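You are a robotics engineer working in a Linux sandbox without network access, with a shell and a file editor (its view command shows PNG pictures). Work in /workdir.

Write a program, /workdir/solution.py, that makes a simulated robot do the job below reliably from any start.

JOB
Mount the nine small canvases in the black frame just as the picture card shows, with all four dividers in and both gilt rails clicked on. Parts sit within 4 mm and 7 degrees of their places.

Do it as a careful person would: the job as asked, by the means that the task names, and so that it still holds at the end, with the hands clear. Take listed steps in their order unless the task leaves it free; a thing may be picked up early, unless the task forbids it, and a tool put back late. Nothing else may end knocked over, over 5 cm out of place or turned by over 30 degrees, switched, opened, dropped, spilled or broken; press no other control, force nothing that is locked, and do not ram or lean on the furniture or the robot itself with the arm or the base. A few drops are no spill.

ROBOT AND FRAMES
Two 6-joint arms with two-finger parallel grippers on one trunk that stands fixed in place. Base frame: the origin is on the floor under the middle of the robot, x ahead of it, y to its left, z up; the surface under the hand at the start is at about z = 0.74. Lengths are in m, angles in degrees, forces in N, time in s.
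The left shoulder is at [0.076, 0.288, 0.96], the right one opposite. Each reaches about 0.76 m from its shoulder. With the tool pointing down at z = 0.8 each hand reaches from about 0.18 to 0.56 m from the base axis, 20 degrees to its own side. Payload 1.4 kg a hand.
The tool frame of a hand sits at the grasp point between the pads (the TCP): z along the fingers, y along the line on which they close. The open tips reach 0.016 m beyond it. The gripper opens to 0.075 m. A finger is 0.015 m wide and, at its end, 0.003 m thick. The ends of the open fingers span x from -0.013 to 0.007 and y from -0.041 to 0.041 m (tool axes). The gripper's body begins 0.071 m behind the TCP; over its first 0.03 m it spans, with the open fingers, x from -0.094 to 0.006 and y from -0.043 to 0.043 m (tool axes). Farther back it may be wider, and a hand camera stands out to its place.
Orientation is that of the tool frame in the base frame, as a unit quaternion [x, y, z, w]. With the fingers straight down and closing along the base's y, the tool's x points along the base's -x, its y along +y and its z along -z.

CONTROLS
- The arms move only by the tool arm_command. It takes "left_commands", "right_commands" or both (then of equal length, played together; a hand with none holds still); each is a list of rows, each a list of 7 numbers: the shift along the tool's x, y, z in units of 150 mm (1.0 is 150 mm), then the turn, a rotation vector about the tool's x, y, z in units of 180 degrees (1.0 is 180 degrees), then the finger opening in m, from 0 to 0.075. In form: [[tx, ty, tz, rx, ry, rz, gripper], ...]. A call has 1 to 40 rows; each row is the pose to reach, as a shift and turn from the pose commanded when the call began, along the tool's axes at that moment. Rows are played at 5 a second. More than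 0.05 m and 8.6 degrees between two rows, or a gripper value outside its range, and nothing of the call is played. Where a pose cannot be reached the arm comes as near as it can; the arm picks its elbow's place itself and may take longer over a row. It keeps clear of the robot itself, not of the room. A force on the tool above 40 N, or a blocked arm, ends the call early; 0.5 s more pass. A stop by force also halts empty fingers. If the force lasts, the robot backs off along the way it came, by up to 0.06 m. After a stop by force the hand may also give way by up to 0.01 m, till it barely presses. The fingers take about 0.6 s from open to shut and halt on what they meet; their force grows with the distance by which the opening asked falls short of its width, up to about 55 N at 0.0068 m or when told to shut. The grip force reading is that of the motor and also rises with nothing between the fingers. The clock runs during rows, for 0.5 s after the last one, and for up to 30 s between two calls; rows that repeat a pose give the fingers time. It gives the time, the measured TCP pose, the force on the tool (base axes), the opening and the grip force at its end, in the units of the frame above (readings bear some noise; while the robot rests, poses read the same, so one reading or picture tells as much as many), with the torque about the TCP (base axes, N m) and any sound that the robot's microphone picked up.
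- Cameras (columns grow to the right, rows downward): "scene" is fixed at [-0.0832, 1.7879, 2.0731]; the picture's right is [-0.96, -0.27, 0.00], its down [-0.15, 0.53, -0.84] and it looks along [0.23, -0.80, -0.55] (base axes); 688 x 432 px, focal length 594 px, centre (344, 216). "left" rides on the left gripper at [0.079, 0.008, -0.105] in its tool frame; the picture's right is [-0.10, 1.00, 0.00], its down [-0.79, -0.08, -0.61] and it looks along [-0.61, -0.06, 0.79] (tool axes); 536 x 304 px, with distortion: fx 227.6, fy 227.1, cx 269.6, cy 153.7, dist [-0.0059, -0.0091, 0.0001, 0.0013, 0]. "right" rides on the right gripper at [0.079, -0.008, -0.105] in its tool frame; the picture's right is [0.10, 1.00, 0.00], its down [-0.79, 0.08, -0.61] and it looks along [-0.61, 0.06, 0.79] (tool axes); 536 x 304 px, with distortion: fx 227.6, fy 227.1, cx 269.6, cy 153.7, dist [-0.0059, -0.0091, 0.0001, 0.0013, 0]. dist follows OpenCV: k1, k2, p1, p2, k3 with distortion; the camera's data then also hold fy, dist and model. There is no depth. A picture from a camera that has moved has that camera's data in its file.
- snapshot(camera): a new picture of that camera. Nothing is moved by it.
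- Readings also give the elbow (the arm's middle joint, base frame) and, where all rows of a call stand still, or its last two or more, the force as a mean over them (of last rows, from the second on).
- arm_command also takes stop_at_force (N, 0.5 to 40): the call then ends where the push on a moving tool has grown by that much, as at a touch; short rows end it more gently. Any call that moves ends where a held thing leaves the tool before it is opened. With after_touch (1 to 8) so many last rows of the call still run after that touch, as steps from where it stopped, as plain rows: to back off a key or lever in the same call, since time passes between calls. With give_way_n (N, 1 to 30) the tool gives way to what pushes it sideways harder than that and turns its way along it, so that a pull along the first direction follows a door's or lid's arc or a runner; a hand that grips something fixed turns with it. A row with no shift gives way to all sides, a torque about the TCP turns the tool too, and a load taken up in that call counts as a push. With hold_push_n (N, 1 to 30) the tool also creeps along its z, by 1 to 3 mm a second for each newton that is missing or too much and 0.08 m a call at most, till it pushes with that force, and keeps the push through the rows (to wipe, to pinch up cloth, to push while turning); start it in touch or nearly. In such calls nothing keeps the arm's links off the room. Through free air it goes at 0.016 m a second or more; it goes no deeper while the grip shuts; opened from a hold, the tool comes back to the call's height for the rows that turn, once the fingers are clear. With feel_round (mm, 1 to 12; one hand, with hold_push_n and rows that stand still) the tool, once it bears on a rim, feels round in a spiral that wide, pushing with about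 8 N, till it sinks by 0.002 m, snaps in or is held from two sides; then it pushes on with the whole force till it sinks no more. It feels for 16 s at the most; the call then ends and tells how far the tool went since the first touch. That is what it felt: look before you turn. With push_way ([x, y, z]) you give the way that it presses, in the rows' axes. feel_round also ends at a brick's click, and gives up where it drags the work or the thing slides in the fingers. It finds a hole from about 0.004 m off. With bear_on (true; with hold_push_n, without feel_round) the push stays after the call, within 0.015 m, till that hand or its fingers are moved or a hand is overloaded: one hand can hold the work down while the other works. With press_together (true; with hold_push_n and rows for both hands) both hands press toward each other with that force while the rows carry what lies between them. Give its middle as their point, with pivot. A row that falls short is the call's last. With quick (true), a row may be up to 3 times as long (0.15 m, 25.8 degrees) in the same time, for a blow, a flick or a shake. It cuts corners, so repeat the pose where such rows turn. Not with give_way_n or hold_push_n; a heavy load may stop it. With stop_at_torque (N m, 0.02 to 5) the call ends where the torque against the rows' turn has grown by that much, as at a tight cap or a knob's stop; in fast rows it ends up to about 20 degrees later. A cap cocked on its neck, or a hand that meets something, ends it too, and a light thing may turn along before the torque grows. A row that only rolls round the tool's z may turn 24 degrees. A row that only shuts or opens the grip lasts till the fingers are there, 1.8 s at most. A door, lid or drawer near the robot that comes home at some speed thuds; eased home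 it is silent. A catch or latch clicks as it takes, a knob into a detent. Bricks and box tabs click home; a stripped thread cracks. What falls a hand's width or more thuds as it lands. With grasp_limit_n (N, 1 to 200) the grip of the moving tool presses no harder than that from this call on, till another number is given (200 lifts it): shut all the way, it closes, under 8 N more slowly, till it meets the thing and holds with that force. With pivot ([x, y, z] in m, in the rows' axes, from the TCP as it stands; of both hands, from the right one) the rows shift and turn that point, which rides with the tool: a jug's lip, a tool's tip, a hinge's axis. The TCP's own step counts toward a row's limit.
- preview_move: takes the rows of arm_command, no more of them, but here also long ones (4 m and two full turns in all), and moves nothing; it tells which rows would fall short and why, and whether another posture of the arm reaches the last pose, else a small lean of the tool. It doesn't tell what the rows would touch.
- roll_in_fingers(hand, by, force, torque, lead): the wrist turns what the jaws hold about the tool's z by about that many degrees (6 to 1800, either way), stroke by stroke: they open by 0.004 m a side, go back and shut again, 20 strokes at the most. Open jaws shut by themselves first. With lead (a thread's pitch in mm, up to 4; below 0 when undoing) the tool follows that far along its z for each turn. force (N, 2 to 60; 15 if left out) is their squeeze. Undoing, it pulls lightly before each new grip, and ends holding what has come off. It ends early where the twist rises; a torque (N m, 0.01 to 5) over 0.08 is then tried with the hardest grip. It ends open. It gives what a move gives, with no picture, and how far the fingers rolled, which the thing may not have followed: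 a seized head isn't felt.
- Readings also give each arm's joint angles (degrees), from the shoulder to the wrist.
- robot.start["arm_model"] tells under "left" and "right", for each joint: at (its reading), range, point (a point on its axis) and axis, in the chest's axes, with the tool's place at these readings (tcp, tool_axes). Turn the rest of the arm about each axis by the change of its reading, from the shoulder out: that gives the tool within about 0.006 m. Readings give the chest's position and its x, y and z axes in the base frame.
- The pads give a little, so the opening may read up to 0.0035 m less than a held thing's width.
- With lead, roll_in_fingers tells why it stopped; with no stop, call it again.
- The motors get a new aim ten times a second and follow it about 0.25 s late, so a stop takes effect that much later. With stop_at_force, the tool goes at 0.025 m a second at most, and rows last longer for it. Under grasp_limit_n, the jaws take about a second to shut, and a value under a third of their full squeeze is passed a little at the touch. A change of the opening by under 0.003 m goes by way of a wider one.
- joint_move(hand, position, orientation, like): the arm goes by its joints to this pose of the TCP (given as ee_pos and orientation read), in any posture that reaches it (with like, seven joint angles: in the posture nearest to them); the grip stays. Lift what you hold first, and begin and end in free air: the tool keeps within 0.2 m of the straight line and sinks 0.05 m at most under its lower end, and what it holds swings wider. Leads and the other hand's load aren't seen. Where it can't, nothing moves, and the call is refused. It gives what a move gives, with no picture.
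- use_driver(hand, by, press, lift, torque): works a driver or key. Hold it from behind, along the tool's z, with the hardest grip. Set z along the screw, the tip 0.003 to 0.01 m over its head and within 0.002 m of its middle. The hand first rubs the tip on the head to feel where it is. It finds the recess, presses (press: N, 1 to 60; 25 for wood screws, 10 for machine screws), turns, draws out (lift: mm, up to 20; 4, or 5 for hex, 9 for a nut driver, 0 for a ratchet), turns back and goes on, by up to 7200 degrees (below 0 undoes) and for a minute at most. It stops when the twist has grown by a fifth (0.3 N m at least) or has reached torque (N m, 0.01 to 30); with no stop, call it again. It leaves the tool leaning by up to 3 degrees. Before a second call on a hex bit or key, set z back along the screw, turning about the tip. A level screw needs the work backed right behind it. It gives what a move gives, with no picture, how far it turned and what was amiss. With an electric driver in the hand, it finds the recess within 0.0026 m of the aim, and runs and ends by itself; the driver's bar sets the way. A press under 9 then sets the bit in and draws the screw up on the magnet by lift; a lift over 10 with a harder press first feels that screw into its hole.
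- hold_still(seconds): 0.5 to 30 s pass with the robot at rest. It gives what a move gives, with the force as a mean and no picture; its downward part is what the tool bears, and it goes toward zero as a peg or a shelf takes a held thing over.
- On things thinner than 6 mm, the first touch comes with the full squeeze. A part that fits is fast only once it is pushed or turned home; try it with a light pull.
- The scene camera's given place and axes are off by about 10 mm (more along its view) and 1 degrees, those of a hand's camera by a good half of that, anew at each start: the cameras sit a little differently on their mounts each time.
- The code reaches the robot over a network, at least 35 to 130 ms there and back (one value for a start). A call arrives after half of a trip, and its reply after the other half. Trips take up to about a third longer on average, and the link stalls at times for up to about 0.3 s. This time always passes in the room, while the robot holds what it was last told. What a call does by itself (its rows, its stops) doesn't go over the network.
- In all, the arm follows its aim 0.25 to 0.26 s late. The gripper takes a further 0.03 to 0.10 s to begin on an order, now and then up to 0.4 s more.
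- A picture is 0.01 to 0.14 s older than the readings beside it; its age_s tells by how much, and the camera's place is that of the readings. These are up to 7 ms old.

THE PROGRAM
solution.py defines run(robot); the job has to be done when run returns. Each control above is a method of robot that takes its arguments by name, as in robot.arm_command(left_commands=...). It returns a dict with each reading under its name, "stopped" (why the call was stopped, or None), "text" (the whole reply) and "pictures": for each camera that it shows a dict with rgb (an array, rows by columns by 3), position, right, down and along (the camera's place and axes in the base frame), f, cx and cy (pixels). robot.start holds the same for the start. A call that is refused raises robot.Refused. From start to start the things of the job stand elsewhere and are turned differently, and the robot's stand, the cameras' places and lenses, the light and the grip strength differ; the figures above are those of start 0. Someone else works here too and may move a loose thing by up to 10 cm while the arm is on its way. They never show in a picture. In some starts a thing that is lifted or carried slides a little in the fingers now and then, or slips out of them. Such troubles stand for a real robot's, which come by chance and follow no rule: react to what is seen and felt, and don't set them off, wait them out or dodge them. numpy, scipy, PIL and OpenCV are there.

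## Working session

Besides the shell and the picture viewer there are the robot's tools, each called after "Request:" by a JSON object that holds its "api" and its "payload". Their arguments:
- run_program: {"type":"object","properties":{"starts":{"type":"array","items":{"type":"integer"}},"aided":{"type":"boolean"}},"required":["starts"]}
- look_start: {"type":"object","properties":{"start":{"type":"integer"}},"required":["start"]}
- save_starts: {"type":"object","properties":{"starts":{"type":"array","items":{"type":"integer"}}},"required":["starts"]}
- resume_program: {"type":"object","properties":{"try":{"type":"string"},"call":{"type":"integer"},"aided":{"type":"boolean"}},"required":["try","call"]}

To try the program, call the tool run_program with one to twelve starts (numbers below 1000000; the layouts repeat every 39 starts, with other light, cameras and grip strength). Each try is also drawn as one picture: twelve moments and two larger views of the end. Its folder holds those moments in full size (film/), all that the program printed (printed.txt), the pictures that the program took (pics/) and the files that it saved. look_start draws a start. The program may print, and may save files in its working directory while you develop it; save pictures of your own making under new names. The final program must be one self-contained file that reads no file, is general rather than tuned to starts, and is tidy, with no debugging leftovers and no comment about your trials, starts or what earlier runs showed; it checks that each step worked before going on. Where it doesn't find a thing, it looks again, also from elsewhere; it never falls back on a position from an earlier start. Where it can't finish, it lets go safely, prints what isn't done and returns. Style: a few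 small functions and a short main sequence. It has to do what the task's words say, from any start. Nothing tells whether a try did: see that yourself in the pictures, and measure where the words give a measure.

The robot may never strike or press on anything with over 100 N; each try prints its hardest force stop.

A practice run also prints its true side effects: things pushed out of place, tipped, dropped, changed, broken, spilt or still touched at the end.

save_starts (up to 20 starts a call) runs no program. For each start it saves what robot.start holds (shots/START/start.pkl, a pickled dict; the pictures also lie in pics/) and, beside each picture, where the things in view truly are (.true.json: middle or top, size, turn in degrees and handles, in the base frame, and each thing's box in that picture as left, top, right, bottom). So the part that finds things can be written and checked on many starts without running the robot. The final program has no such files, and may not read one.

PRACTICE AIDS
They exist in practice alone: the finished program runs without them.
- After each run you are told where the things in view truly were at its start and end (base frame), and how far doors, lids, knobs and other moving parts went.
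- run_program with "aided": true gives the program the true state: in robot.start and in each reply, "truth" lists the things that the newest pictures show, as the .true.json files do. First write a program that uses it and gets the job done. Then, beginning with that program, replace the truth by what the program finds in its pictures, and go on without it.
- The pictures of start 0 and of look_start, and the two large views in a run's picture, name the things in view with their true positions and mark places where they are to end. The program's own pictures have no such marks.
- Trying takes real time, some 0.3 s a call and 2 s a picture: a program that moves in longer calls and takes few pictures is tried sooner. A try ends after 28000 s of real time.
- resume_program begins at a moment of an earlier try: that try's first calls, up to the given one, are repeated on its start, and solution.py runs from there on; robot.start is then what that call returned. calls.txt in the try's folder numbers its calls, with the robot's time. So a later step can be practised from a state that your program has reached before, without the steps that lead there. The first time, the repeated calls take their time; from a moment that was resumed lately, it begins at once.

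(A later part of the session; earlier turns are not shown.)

```bash
cd /workdir; cat src/10_base.py src/20_shapes.py src/40_arm.py src/45_plan.py
```

```text
"""Mounts nine canvases, four dividers and two gilt rails in the black frame.

The hand cameras find every part by fitting a box model to its edges. Each part is lined up
with its place by sight while it is held, set down, and looked at again before the next one.
"""
import collections
import contextlib
import itertools
import re

import cv2
import numpy as np
from scipy.optimize import least_squares, linear_sum_assignment
from scipy.spatial import KDTree
from scipy.spatial.transform import Rotation

BENCH, REST_HEIGHT = 0.74, 0.012


class Trouble(Exception):
    """A step did not work."""


class Lost(Exception):
    """Something is not found, however it is looked for."""


# ---------------------------------------------------------------- poses (4 x 4, metres, degrees)

def pose(rotation=np.eye(3), at=(0, 0, 0)):
    result = np.eye(4)
    result[:3, :3], result[:3, 3] = rotation, at
    return result


def shift(x, y, z):
    return pose(at=(x, y, z))


def turn(x, y, z):
    return pose(cv2.Rodrigues(np.radians([float(x), y, z]))[0])


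def flat(x, y, z, yaw):
    return shift(x, y, z) @ turn(0, 0, yaw)


def inverse(T):
    return pose(T[:3, :3].T, -T[:3, :3].T @ T[:3, 3])


def apply(T, points):
    return points @ T[:3, :3].T + T[:3, 3]


def carried(poses, points):
    """The points as each one of a stack of poses carries them."""
    return np.einsum('...ij,kj->...ki', poses[..., :3, :3], points) + poses[..., None, :3, 3]


def to_vector(T):
    return np.r_[T[:3, 3], Rotation.from_matrix(T[:3, :3]).as_rotvec(degrees=True)]


def from_vector(v):
    return shift(*v[:3]) @ turn(*v[3:])


def yaw_of(T):
    return np.degrees(np.arctan2(-T[0, 1], T[1, 1]))


def levelled(T, z):
    return flat(T[0, 3], T[1, 3], z, yaw_of(T))


def distance(A, B):
    return np.linalg.norm(A[:2, 3] - B[:2, 3])


def unit(v):
    return v / (np.linalg.norm(v, axis=-1, keepdims=True) + 1e-12)


def hand_at(x, y, z, yaw=0.0, lean=0.0):
    """The fingers point down and lean forward, the camera is behind them; yaw 0 faces ahead."""
    return flat(x, y, z, yaw) @ turn(0, 180 - lean, 0)


# ---------------------------------------------------------------- arm kinematics

SHOULDER_OUT, UPPER_ARM, FOREARM, WRIST = 0.02, 0.264, (0.245, 0.06), 0.074
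TCP_FROM_WRIST = (0.044, 0.0, 0.1663)
LIMITS = np.array([[-120, 120], [-80, 112], [20, 170], [-82, 83], [-80, 80], [-112, 112]])


def forward(base, q):
    """The TCP's pose at the joint angles q: swing, shoulder, elbow, pitch, side, roll."""
    return (flat(*base, q[0]) @ shift(SHOULDER_OUT, 0, 0) @ turn(0, q[1], 0)
            @ shift(0, 0, UPPER_ARM) @ turn(0, q[2] - 90, 0) @ shift(FOREARM[0], 0, FOREARM[1])
            @ turn(0, q[3] - 90, 0) @ shift(0, 0, -WRIST) @ turn(q[4], 0, 0) @ turn(0, 0, q[5])
            @ turn(0, 180, 0) @ shift(*TCP_FROM_WRIST))


def joints(base, T):
    """The joint angles for a pose or a stack of poses; beyond reach the elbow overstretches."""
    x_axis, z_axis = T[..., :3, 0], T[..., :3, 2]
    wrist = T[..., :3, 3] - T[..., :3, :3] @ TCP_FROM_WRIST - base
    swing = np.arctan2(wrist[..., 1], wrist[..., 0])
    c, s = np.cos(swing), np.sin(swing)
    side = np.arcsin(np.clip(c * z_axis[..., 1] - s * z_axis[..., 0], -1, 1))
    lean = np.arctan2(c * z_axis[..., 0] + s * z_axis[..., 1], -z_axis[..., 2])
    ahead = np.stack([c * np.cos(lean), s * np.cos(lean), np.sin(lean)], -1)
    roll = np.arctan2(-np.sum(x_axis * np.cross(ahead, z_axis), -1), -np.sum(x_axis * ahead, -1))
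    out = np.hypot(wrist[..., 0], wrist[..., 1]) - SHOULDER_OUT - WRIST * np.sin(lean)
    up = wrist[..., 2] + WRIST * np.cos(lean)
    length = np.hypot(*FOREARM)
    cosine = (out ** 2 + up ** 2 - UPPER_ARM ** 2 - length ** 2) / (2 * UPPER_ARM * length)
    bend = np.arccos(np.clip(cosine, -1, 1))
    shoulder = np.arctan2(out, up) - np.arctan2(length * np.sin(bend),
                                                UPPER_ARM + length * np.cos(bend))
    elbow = bend + np.arctan2(FOREARM[1], FOREARM[0]) - np.maximum(cosine - 1, 0)
    pitch = np.pi - lean - shoulder - elbow
    return np.degrees(np.stack([swing, shoulder, elbow, pitch, side, roll], -1))


def margin(base, T, offsets):
    """Degrees left to the nearest joint limit, or mm to full stretch; below zero out of reach."""
    q = joints(base, T) - offsets
    bend = np.radians(q[..., 2]) - np.arctan2(FOREARM[1], FOREARM[0])
    slack = 2000 * UPPER_ARM * (1 - np.cos(bend / 2))
    return np.minimum(np.minimum(q - LIMITS[:, 0], LIMITS[:, 1] - q).min(-1), slack)


def room_to_trunk(T):
    """Roughly how far a hand is from the robot's own body."""
    points = carried(T, np.array([(0.051, 0, -0.064), (-0.022, 0, -0.037), (-0.03, 0, -0.164)]))
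    x, y, z = np.moveaxis(points, -1, 0)
    beside = np.hypot(np.maximum(np.abs(y) - 0.466, 0), np.maximum(np.abs(z - 0.865) - 0.088, 0))
    room = np.hypot(np.maximum(x - 0.281, 0), beside) + 0.3 * np.minimum(x - 0.281, 0)
    return (room + [0.047, 0.018, 0.013]).min(-1)


def room_to_card(card, points, taper=50):
    """Roughly how far a set of points is from the leaning picture card. A small taper keeps
    them off the space beside it too."""
    x, y, z = np.moveaxis(apply(inverse(card), points), -1, 0)
    before = 0.5 * z - 0.866 * (y + 0.08)
    return np.maximum(before + taper * np.maximum(np.abs(x - 0.056) - 0.225, 0), z - 0.27).min(-1)


# ---------------------------------------------------------------- the things, as boxes

class Shape:
    """A body of boxes (x0, x1, y0, y1, z0, z1 in mm, colour), with points along its edges.
    Loose boxes hide what is behind them but give no edges."""

    def __init__(self, name, boxes, step=0.002, ground=(130, 132, 135), loose=()):
        self.name, self.ground, self.motif = name, np.array(ground, float), None
        self.upright, self.tipped, self.roll = self, 0, pose()
        every = [*boxes, *loose]
        self.boxes = np.array([np.sort(np.reshape(box[:6], (3, 2))).T for box in every]) / 1000
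        self.colours = np.array([box[6] for box in every], float)
        self.half = self.boxes[:, 1, :2].max(0)
        self.height = self.boxes[:, 1, 2].max()
        self.points, self.tangents = self.edge_points(self.boxes[:len(boxes)], step)

    def edge_points(self, boxes, step):
        """Points along those edges of the boxes that are edges of the body, and their ways."""
        points, axes = [], []
        for (low, high), axis, u, v in itertools.product(boxes, range(3), (0, 1), (0, 1)):
            count = int((high - low)[axis] / step + 0.5)
            points += [low + np.roll([(k + 0.5) / count, u, v], axis) * (high - low)
                       for k in range(count)]
            axes += [axis] * count
        points, axes, eye = np.array(points), np.array(axes), np.eye(3)
        filled = 0
        for u, v in itertools.product((-2e-5, 2e-5), repeat=2):
            near = (points + u * eye[(axes + 1) % 3] + v * eye[(axes + 2) % 3])[:, None]
            filled += ((near > self.boxes[:, 0]) & (near < self.boxes[:, 1])).all(2).any(1)
        return points[filled % 2 == 1], eye[axes[filled % 2 == 1]]

    def boxes_at(self, T):
        """The boxes of the body where it lies square at a pose."""
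        return [(*np.ravel(1000 * apply(T, box).T), colour)
                for box, colour in zip(self.boxes, self.colours)]

    def hit(self, origin, rays):
        """Where each ray first meets the body (as a multiple of the ray) and the colour there."""
        slopes = (1 / np.where(np.abs(rays) < 1e-9, 1e-9, rays)).astype(np.float32)[:, None]
        boxes = (self.boxes - origin).astype(np.float32)
        first, second = boxes[:, 0] * slopes, boxes[:, 1] * slopes
        entries = np.minimum(first, second)
        enter, leave = entries.max(2), np.maximum(first, second).min(2)
        reach = np.where((enter <= leave) & (enter > 0), enter, np.inf)
        rows, box = np.arange(len(rays)), reach.argmin(1)
        reach, colour = reach[rows, box], self.colours[box]
        top, sides = colour, colour * np.where(colour.max(1) < 70, 0.25, 0.55)[:, None]
        if self.motif is not None:
            x, y, _ = (origin + rays * np.minimum(reach, 9)[:, None]).T
            top = self.motif[tuple(np.clip(12.5 + 500 * np.array([-y, x]), 0, 24).astype(int))]
        return reach, np.where(entries[rows, box].argmax(1)[:, None] == 2, top, sides)


BLACK, BACKING, GREY = (50, 50, 54), (90, 90, 94), (145, 145, 150)
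WHITE, GOLD, WOOD = (205, 203, 192), (190, 155, 45), (105, 75, 50)


def between_notches(end, width):
    return (-end, -33 - width / 2), (-33 + width / 2, 33 - width / 2), (33 + width / 2, end)


def frame_boxes():
    """The backing, the title plate, and the rim with its slots for the dividers."""
    boxes = [(-92.5, 92.5, -92.5, 92.5, 0, 6, BACKING),
             (-35.3, 35.3, -118.3, -103.8, 16, 16.3, GOLD)]
    for s in (1, -1):
        boxes += [(-122, 122, s * 99.5, s * 122, 0, 16, BLACK),
                  (s * 105.5, s * 122, -99.5, 99.5, 0, 16, BLACK),
                  (-105.5, 105.5, s * 92.5, s * 99.5, 0, 6, BLACK),
                  (s * 92.5, s * 105.5, -92.5, 92.5, 0, 11, BLACK)]
        boxes += [(a, b, s * 92.5, s * 99.5, 6, 16, BLACK) for a, b in between_notches(105.5, 15)]
        boxes += [(s * 92.5, s * 105.5, a, b, 11, 16, BLACK) for a, b in between_notches(92.5, 15)]
    return boxes


def canvas(name, colour, *strokes):
    """A canvas with its motif: strokes of (colour, width or 0 to fill, x, y, ...) in mm."""
    shape = Shape(name + ' canvas', [(-25, 25, -25, 25, 0, 22, colour)])
    motif = np.full((200, 200, 3), colour, np.uint8)
    for paint, width, *corners in strokes:
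        corners = np.int32(4 * np.reshape(corners, (-1, 2)))
        if width:
            cv2.polylines(motif, [np.r_[corners, corners[-1:]]], False, paint, int(4 * width))
        else:
            cv2.fillPoly(motif, [corners], paint)
    small = cv2.resize(np.float32(motif), (25, 25), interpolation=cv2.INTER_AREA)
    shape.motif = cv2.GaussianBlur(small, (0, 0), 0.6)
    return shape


def tipped(bar, angle):
    """The bar as it lies when it has rolled over by an angle, onto its side or its back."""
    middle = bar.height / 2 if angle == 180 else bar.half[0]
    T = shift(0, 0, middle) @ turn(0, angle, 0) @ shift(0, 0, -bar.height / 2)
    shape = Shape(bar.name, bar.boxes_at(T), ground=bar.ground)
    shape.upright, shape.tipped, shape.roll = bar, angle, T
    return shape


FRAME = Shape('frame', frame_boxes(), 0.004)
SHORT = Shape('grey divider', [(-6.8, 6.8, -98, 98, 0, 5, GREY)]
              + [(-6.8, 6.8, a, b, 5, 10, GREY) for a, b in between_notches(98, 16.4)],
              ground=(85, 85, 85))
LONG = Shape('white divider', [(-6.9, 6.9, -104, 104, 5, 10, WHITE)]
             + [(-6.9, 6.9, a, b, 0, 5, WHITE) for a, b in between_notches(91.5, 16)],
             ground=(115, 115, 115))
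RAIL = Shape('gilt rail', [(-8.7, 8.7, -100, 100, 0, 14, GOLD)])
DIVIDERS = (SHORT, LONG)
BARS = (*DIVIDERS, RAIL, *(tipped(bar, a) for bar in (*DIVIDERS, RAIL) for a in (90, -90, 180)))
ON_REST = [(shape, shift(0.044 * k - 0.066, 0, REST_HEIGHT))
           for k, shape in enumerate(2 * DIVIDERS)]
FULL_REST = Shape('rest', [(-85, 85, -70, 70, 0, 12, WOOD)]
                  + [box for shape, T in ON_REST for box in shape.boxes_at(T)], 0.004)

SNOW, DARK, PURPLE, TEAL = (240, 235, 225), (70, 35, 20), (95, 50, 146), (15, 152, 153)
YELLOW, ORANGE, GREEN, RED = (232, 190, 45), (235, 110, 45), (54, 152, 38), (208, 43, 34)
CANVASES = (
    canvas('moon', PURPLE, (SNOW, 23, 18, 16.5), (PURPLE, 20, 24.5, 13), (SNOW, 4, 40, 9),
           (SNOW, 4, 43.5, 24), (SNOW, 0, 18, 50, 23.5, 43, 29, 50)),
    canvas('cloud', (224, 122, 160), (SNOW, 13, 11, 21, 39, 21), (SNOW, 21, 25, 16.5),
           (YELLOW, 78, 28.5, 82)),
    canvas('bird', (245, 130, 37), (DARK, 2.2, 4, 8.5, 10, 9, 13.5, 14, 17, 9, 23, 8.5),
           (DARK, 2.2, 24, 16, 30, 16.5, 33.5, 21.5, 37, 16.5, 43, 16),
           ((120, 35, 30), 0, 19, 50, 24.5, 44, 30.5, 50)),
    canvas('mountain', (27, 86, 172), (SNOW, 0, 6, 0, 42.5, 0, 34.5, 13, 27, 4.5, 18, 15),
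           (TEAL, 15, 0, 50, 50, 50)),
    canvas('sun', YELLOW, (ORANGE, 25, 26.5, 39.5), (ORANGE, 2, 26.5, 7, 26.5, 22),
           (ORANGE, 2, 11, 12, 18, 24.5), (ORANGE, 2, 42, 12, 35, 24.5),
           (ORANGE, 2, 2, 25, 12, 31), (ORANGE, 2, 50, 26, 41, 31),
           (GREEN, 0, 0, 46, 29, 39, 50, 41.5, 50, 50, 0, 50)),
    canvas('barn', RED, (SNOW, 0, 15, 28, 34, 28, 34, 50, 15, 50), (RED, 1.5, 15, 28, 34, 51),
           (RED, 1.5, 34, 28, 15, 51)),
    canvas('lake', TEAL, (SNOW, 0, 23.5, 5.5, 23.5, 30, 39, 30),
           (DARK, 0, 10.5, 31.5, 40.5, 31.5, 35, 40.5, 16.5, 40.5)),
    canvas('tree', GREEN, (DARK, 5, 25, 35, 25, 44), ((20, 70, 30), 0, 25, 3.5, 12, 35, 38.5, 35)),
    canvas('field', (126, 78, 41), *(((215, 165, 90), 1.8, 25 + 4.8 * k, 0, 25 + 14.2 * k, 50)
                                     for k in np.arange(-2.5, 3))))


# ---------------------------------------------------------------- one arm

OPEN, TIP = 0.075, 0.016
STIFFNESS = np.array([80, 80, 80, 40, 10, 10])
ROW_UNITS = np.repeat([0.15, 180], 3)
MOST_TRIM = np.repeat([0.007, 2.5], 3)
HULL = np.array([(x, side * y, z) for side in (1, -1) for x, y, z in (
    (0, 0.03, 0.016), (-0.045, 0.045, -0.03), (-0.094, 0.05, -0.068), (0.006, 0.05, -0.06),
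    (0.111, 0.015, -0.105), (-0.075, 0.03, -0.2), (-0.015, 0.03, -0.2))])


def stirred(rows, radii):
    """The rows with small level circles laid over them, which free the joints from friction."""
    phases = 2 * np.pi * np.arange(len(rows)) / 3
    return [shift(*(T[:3, 3] + (radius * np.cos(phase), radius * np.sin(phase), 0)))
            @ turn(0, 0, 150 * radius * np.cos(0.75 * phase)) @ pose(T[:3, :3])
            for T, radius, phase in zip(rows, radii, phases)]


def in_steps(start, poses):
    """The poses, with more between them where a step is too long for one row."""
    rows = [start]
    for T in poses:
        step = to_vector(inverse(rows[-1]) @ T)
        count = int(max(np.linalg.norm(step[:3]) / 0.048, np.linalg.norm(step[3:]) / 8.2)) + 1
        rows += [rows[-1] @ from_vector(step * (k + 1) / count) for k in range(count)]
    return rows[1:]


def facing(point, yaw, lean, away, angle):
    """The hand whose camera sees a point from that far, at an angle to the fingers' line."""
    hand, a = hand_at(0, 0, 0, yaw, lean), np.radians(angle)
    seen = np.array([0.079 - away * np.sin(a), 0, -0.105 + away * np.cos(a)])
    return shift(*(point - apply(hand, seen))) @ hand


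LOOKS = np.array([facing(np.zeros(3), *choice) for choice in itertools.product(
    range(0, 360, 15), (-10, 0, 12, 24, 36), (0.19, 0.23, 0.27, 0.32, 0.38, 0.45),
    (7, 14, 21, 28))])


def finger_edges(gap):
    """Points along the outlines of both fingers, in the tool frame, and the outlines' ways."""
    sides = [(FINGER_OUTLINE[k], FINGER_OUTLINE[k + 1] - FINGER_OUTLINE[k], (j + 0.5) / count)
             for k, count in enumerate((14, 3, 2, 14, 12, 6)) for j in range(count)]
< truncated lines 336-392 >
... 0.002] - 0.003 * self.card[:3, 1]
        for _ in range(80):
            at_body, at_card = self.rooms(T, 2.5) < (room, 0.01)
            if at_body or at_card:
                T = shift(*at_body * off_body + at_card * off_card) @ T
            elif self.reaches(T) < spare:
                out = (T[:3, 3] - self.base) * [1, 1, 0]
                inward = unit(out) * 0.005 * np.sign(0.3 - np.linalg.norm(out))
                T = shift(*inward[:2], -0.002 * (T[2, 3] > 0.9)) @ T
            else:
                break
        return T

    def vantage(self, points, rate):
        """A pose from which the points show clear of the fingers; rate weighs the eye's place."""
        hands = shift(*points.mean(0)) @ LOOKS
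        cameras = hands @ self.mount
        seen = np.einsum('nji,nkj->nki', cameras[:, :3, :3], points - cameras[:, None, :3, 3])
        across, down = np.abs(seen[..., 0]) / seen[..., 2], seen[..., 1] / seen[..., 2]
        hidden = (across > 1.05) | (down < -0.6) | (down > np.clip(across - 0.2, -0.15, 0.3))
        eyes = cameras[:, :3, 3] - points.mean(0)
        toward_eye = (cameras[:, None, 0, 3] - points[:, 0]) / eyes[:, 2:]
        hidden |= points[:, 0] + 0.12 * toward_eye < 0.16
        cost = (8 * hidden.mean(1) + 10 * np.linalg.norm(eyes, axis=1) + rate(eyes)
                + 6 * np.maximum(0.7 - unit(eyes)[:, 2], 0)
                + np.abs(joints(self.base, hands)[:, 5] - joints(self.base, self.goal)[5]) / 300)
        spare = self.reaches(hands)
        free = ((spare > 8) & (self.rooms(hands, 2.5).min(0) > 0.018)
                & (hands[:, 2, 3] > BENCH + 0.07))
        return self.within(hands[np.argmin(cost + 100 * ~free - np.minimum(spare, 0))])

    def look(self):
        reply = self.robot.snapshot(camera=self.name)
        self.listen(reply)
        return View(reply['pictures'][self.name], self.hand, self.mount, self.gap)

    def play(self, poses):
        """Plays true poses, one a row, with the trim added and drawn in to what is reached."""
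        least = min(self.reaches(self.goal), 1.5)
        aims = [shift(*self.trim[:3] + T[:3, 3]) @ turn(*self.trim[3:]) @ pose(T[:3, :3])
                for T in poses]
        aims = [T if self.reaches(T) > least - 0.5 else self.within(T, least, -1) for T in aims]
        if self.reaches(np.array(aims)).min() < min(least, 0) - 3:
            raise Trouble(f'the {self.name} arm does not reach there')
        self.goal = poses[-1] if self.reaches(poses[-1]) > least - 0.5 else aims[-1]
        self.send([self.as_read(T) for T in aims])

    def send(self, aims):
        """Sends poses as the motors read them. A row that falls short ends its call."""
        shortfalls = 0
        while aims:
            aims = in_steps(self.aim, aims)
            rows = [[*(to_vector(inverse(self.aim) @ T) / ROW_UNITS), self.opening]
                    for T in aims[:40]]
            self.note(self.robot.arm_command(**{self.name + '_commands': rows}))
            short = re.search(r'out of reach\D*(\d+)', self.reply['text'])
            done, stopped = int(short[1]) if short else len(rows), self.reply['stopped']
            self.aim, aims, shortfalls = aims[done - 1], aims[done:], shortfalls + bool(short)
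            if short or stopped:
                self.aim = self.reading
                self.anchor()
            if shortfalls > 8 or stopped:
                self.goal, self.trim = self.hand, np.zeros(6)
                raise Trouble(f"the {self.name} arm is stopped: {stopped or 'no room'}")

    def anchor(self):
        """Rows count from the last aim, which a call that ends early blurs: this sets it anew."""
        say('    anchor', self.name, mm(inverse(self.aim) @ self.reading))  # DEV
        with contextlib.suppress(self.robot.Refused):
            self.note(self.robot.joint_move(
                hand=self.name, position=self.aim[:3, 3].tolist(),
                orientation=Rotation.from_matrix(self.aim[:3, :3]).as_quat().tolist(),
                like=list(self.reply[self.name + '_joint angles'])))
            say('    anchored', mm(inverse(self.aim) @ self.reading))  # DEV

    def polar(self, T):
        x, y, z = T[:3, 3] - self.base
        swing = np.degrees(np.arctan2(y, x))
        upright = turn(0, 0, -swing) @ T @ turn(0, 180, 0)
        return np.r_[np.hypot(x, y), swing, z,
                     Rotation.from_matrix(upright[:3, :3]).as_euler('ZYX', degrees=True)]

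    def path(self, start, end, step):
        """Rows from one pose to another, swinging round the shoulder."""
        a, b = self.polar(start), self.polar(end)
        change = b - a
        length = np.linalg.norm([change[0], np.radians(change[1]) * max(a[0], b[0]), change[2]])
        angle = np.linalg.norm(change[3:] + [change[1], 0, 0]) + abs(change[1]) / 4
        return [flat(*self.base, swing) @ flat(r, 0, z, yaw) @ turn(0, lean, 0) @ turn(side, 0, 0)
                @ turn(0, 180, 0) for r, swing, z, yaw, lean, side
                in np.linspace(a, b, int(max(length / step, angle / 7)) + 2)[1:]]

    def move(self, T, step=0.012):
        self.play(self.path(self.goal, T, step) + [T])

    def travel(self, T):
        """Goes to a pose by a way that is high enough and within reach."""
        self.trim, self.goal = np.zeros(6), self.corrected(self.aim)
        rows, ends = [self.goal], np.array([self.goal, T])
        way = rows + self.path(self.goal, T, 0.025)
        spare, room = min(8, *self.reaches(ends)) - 0.01, self.rooms(ends)[0].min() - 1e-4
        for k, row in enumerate(way):
            ramp = 0.01 * min(k, len(way) - 1 - k)
            row = shift(0, 0, np.clip(BENCH + 0.095 - row[2, 3], 0, ramp)) @ row
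            rows += self.path(rows[-1], self.within(row, spare, min(room + ramp, 0.025)), 0.035)
        self.play(rows[2:] + self.path(rows[-1], T, 0.015))
        if np.linalg.norm((self.aim - self.reading)[:3, 3]) > 0.007:
            self.anchor()

    def settle(self, T, tolerance):
        """Comes to rest on a pose; what the readings still show as missing is made up for."""
        if self.reaches(T) < 3:
            raise Trouble(f'the {self.name} arm has no room to work there')
        rows, about = self.path(self.goal, T, 0.008), shift(*T[:3, 3])
        for radius, count in ((0.007, 15), (0.006, 12), (0.006, 12), (0.006, 12)):
            self.play(rows + stirred([T] * count, np.linspace(radius, 0, count)) + [T])
            miss = to_vector(inverse(about) @ self.hand @ inverse(T) @ about)
            say('      settle', mm(from_vector(miss)))  # DEV
            if max(np.hypot(*miss[:2]), abs(miss[5]) / 600) < tolerance and abs(miss[2]) < 0.0015:
                break
            rows, self.trim = [], np.clip(self.trim - 0.7 * miss, -MOST_TRIM, MOST_TRIM)

    def pressed(self, T):
        """The shift of the aim for each newton that the soft arm is to press straight down."""
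        q = joints(self.base, T)
        jacobian = np.array([forward(self.base, q + np.degrees(e))[:3, 3] - T[:3, 3]
                             for e in 1e-4 * np.eye(6)]).T / 1e-4
        return -(jacobian / STIFFNESS) @ jacobian[2]

    def fingers(self, opening):
        self.opening = float(np.clip(opening, 0, OPEN))
        self.play([self.goal] * 4)

    def find_mount(self, views):
        """Finds where the camera truly sits from the outline of the open fingers."""
        points, along = finger_edges(self.gap)

        def pixels(offset):
            return views[0].project(apply(inverse(self.mount), points - offset))

        image = np.mean([view.sharp for view in views], 0)
        normals = unit(pixels(-1e-4 * along) - pixels(0))[:, ::-1] * [1, -1]
        brightness = np.log(cv2.GaussianBlur(image.mean(2), (0, 0), 1.1) + 10)
        grid = np.array(list(itertools.product(np.arange(-0.018, 0.019, 0.0015), repeat=3)))
        tried = pixels(grid[:, None])
        steps = sample(brightness, tried + 2 * normals) - sample(brightness, tried - 2 * normals)
        offset = grid[np.clip(steps, -0.6, 0.6).mean(1).argmax()]
        for search in (4, 2, 2):
            off, strength = find_edges(image, pixels(offset), normals, np.ones_like(points), search)
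            found, trust = pixels(offset) + off[:, None] * normals, np.minimum(strength / 40, 1)
            offset = least_squares(lambda o: trust * np.sum((found - pixels(o)) * normals, 1),
                                   offset, loss='cauchy', f_scale=0.5, x_scale=0.001).x
        self.mount = self.rough_mount = shift(*offset) @ self.mount

    def calibrate(self, sightings, frame):
        """Solves joint offsets, base and camera mount from (reading, frame in the camera) pairs;
        gives the frame's pose and the misfit. The hand's first reading anchors the base."""
        spread = np.array([0.6, 1, 1, 3, 2, 4, 1, 1, 90] + [0.0005] * 3 + [0.4] * 3 + [0.003] * 3)
        angles = [joints(self.read_base, reading) for reading, _ in sightings]
        first, tip = joints(self.read_base, self.first), shift(0, 0, TIP)

        def errors(scaled):
            x = scaled * spread
            self.offsets, moved = x[:6], frame @ flat(x[6], x[7], 0, x[8])
            self.base = self.first[:3, 3] - forward(np.zeros(3), first + x[:6])[:3, 3] + x[15:]
            self.mount = tip @ from_vector(x[9:15]) @ inverse(tip) @ self.rough_mount
            misses = [to_vector(inverse(forward(self.base, q + x[:6])) @ moved
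                                @ inverse(self.mount @ seen))
                      for q, (_, seen) in zip(angles, sightings)]
            return np.r_[np.ravel(misses / np.repeat([0.001, 0.25], 3)), scaled]

        best = least_squares(errors, np.zeros(len(spread)), loss='soft_l1').x
        misfit, x = np.sqrt(np.mean(errors(best)[:-len(spread)] ** 2)), best * spread
        self.goal = self.corrected(self.aim)
        return frame @ flat(x[6], x[7], 0, x[8]), misfit


# ---------------------------------------------------------------- planning grips

LIFT, BACK = shift(0, 0, 0.045), shift(0, 0, -0.06)
TIP_CORNERS = np.array([(x, y, z) for x, z in ((0.0055, 0.0159), (-0.0073, 0.0124))
                        for y in (-0.002, 0.002)])


def tip_at(point, hand):
    """The hand turned like the given one, with the fingers' lowest corner at a point."""
    corners = TIP_CORNERS @ hand[:3, :3].T
    return pose(hand[:3, :3], np.subtract(point, [*corners[:, :2].mean(0), corners[:, 2].min()]))


def grips(shape):
    """Poses of the hand in a part's frame. Bars are held near one end, so that this end shows."""
    if shape is FRAME:
        choices = [(side, (along, rim, 0.009), lean) for side, rim, along, lean in
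                   itertools.product((0, 90, 180, 270), (-0.107, 0.107), (-0.06, 0), (0, 16, 32))]
    elif shape in BARS:
        point = (-{SHORT: 0.058, LONG: 0.056, RAIL: 0.045}[shape.upright], 0, shape.height - 0.008)
        choices = [(side, point, lean) for side in (90, 270) for lean in range(0, 33, 8)]
    else:
        choices = [(side, (-0.0003 * lean, 0, shape.height - 0.008), lean)
                   for side in (0, 90, 180, 270) for lean in (-26, -13, 0, 10, 20, 30, 40)]
    return [turn(0, 0, side) @ tip_at(point, hand_at(0, 0, 0, 0, lean))
            for side, point, lean in choices]


def width(shape):
    """What lies between the fingers."""
    return 0.0295 if shape is FRAME else 2 * shape.half[0]


def hand_points(opening):
    """Corners of the fingers, the gripper's body and the camera, in the tool frame."""
    sections = ((0.014, -0.008, 0.003), (0.004, -0.015, 0.005), (-0.012, -0.029, 0.008),
                (-0.03, -0.045, 0.015))
    fingers = [(x, opening / 2 + y, z) for z, front, thick in sections
               for x, y in ((0.006, thick), (front, thick), (front, 0))]
    body = [(x, y, z) for x, z in ((-0.094, -0.071), (0.096, -0.092), (0.111, -0.112))
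            for y in (0.012, 0.04)]
    points = np.array(fingers + body)
    return np.r_[points, points * [1, -1, 1]]


def outline(shape, room=0.0):
    """Points all over a part's underside, and some room round it."""
    x, y = (np.linspace(-half, half, int(half / 0.012) + 2) for half in shape.half + room)
    return np.array([(a, b, 0.004) for a in x for b in y])


def block(shape, T):
    """The obstacle that a body is: its pose, half size and height."""
    return T, shape.half, shape.height


def intrusion(poses, points, obstacles):
    """How deep the points, carried by a pose or by each of a stack, reach into the obstacles."""
    world, depth = carried(poses, points), np.full(poses.shape[:-2], -1.0)
    for T, half, height in obstacles:
        local = apply(inverse(T), world)
        inside = np.minimum((half - np.abs(local[..., :2])).min(-1), height - local[..., 2])
        depth = np.maximum(depth, inside.max(-1))
    return depth


def effort(arm, hands):
    """How awkward it is for an arm to work at each of these poses."""
    spare = np.minimum(arm.reaches(hands), arm.reaches(LIFT @ hands))
    room = np.minimum(arm.rooms(hands), arm.rooms(LIFT @ hands)).min(0)
    lean = np.degrees(np.arccos(np.clip(-hands[..., 2, 2], -1, 1)))
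    sunlit = arm.glare.query(hands[..., :2, 3])[0] < 0.05
    cost = ((np.maximum(24 - spare, 0) / 10) ** 2 + (lean / 24) ** 2
            + np.maximum(0.03 - room, 0) / 0.006 + 2.5 * sunlit)
    return np.where((spare > 6) & (room > 0), cost, np.inf)


def plan_hop(arms, shape, now, goals, spots, obstacles, failures):
    """The first move on the cheapest way from now to one of the goals, maybe by way of spots
    where the part is set down and taken anew: (cost, arm, grip, target, is it the goal).
    The more failures there were, the more the choice of grip is varied."""
    options = [(arm, G) for arm in arms for G in grips(shape)]
    first, last = np.zeros((2, len(options)))
    ends, between = np.zeros(len(options), int), np.zeros((len(options), len(spots)))
    for k, (arm, G) in enumerate(options):
        cramped = intrusion(now @ G, hand_points(width(shape) + 0.012), obstacles)
        first[k] = effort(arm, now @ G) + max(cramped + 0.003, 0) / 0.001
        hands = np.array(goals) @ G
        far = np.maximum(np.linalg.norm(hands[:, :2, 3] - arm.base[:2], axis=1) - 0.52, 0)
        at_goals = 2 * effort(arm, hands) + (shape in DIVIDERS) * far / 0.015
        last[k], ends[k] = at_goals.min(), at_goals.argmin()
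        between[k] = effort(arm, np.array(spots) @ G) if len(spots) else 0
    ahead = np.full(len(spots), np.inf)
    for _ in range(3):
        onward = np.minimum(last, (between + ahead).min(1, initial=np.inf))
        ahead = 2 + (between + onward[:, None]).min(0)
    total = first[:, None] + np.c_[last, between + ahead]
    whim = max(failures - 1, 0) * np.random.default_rng(failures).random((len(options), 1))
    k, way = np.unravel_index(np.argmin(total + whim), total.shape)
    return total[k, way], *options[k], spots[way - 1] if way else goals[ends[k]], way == 0
```

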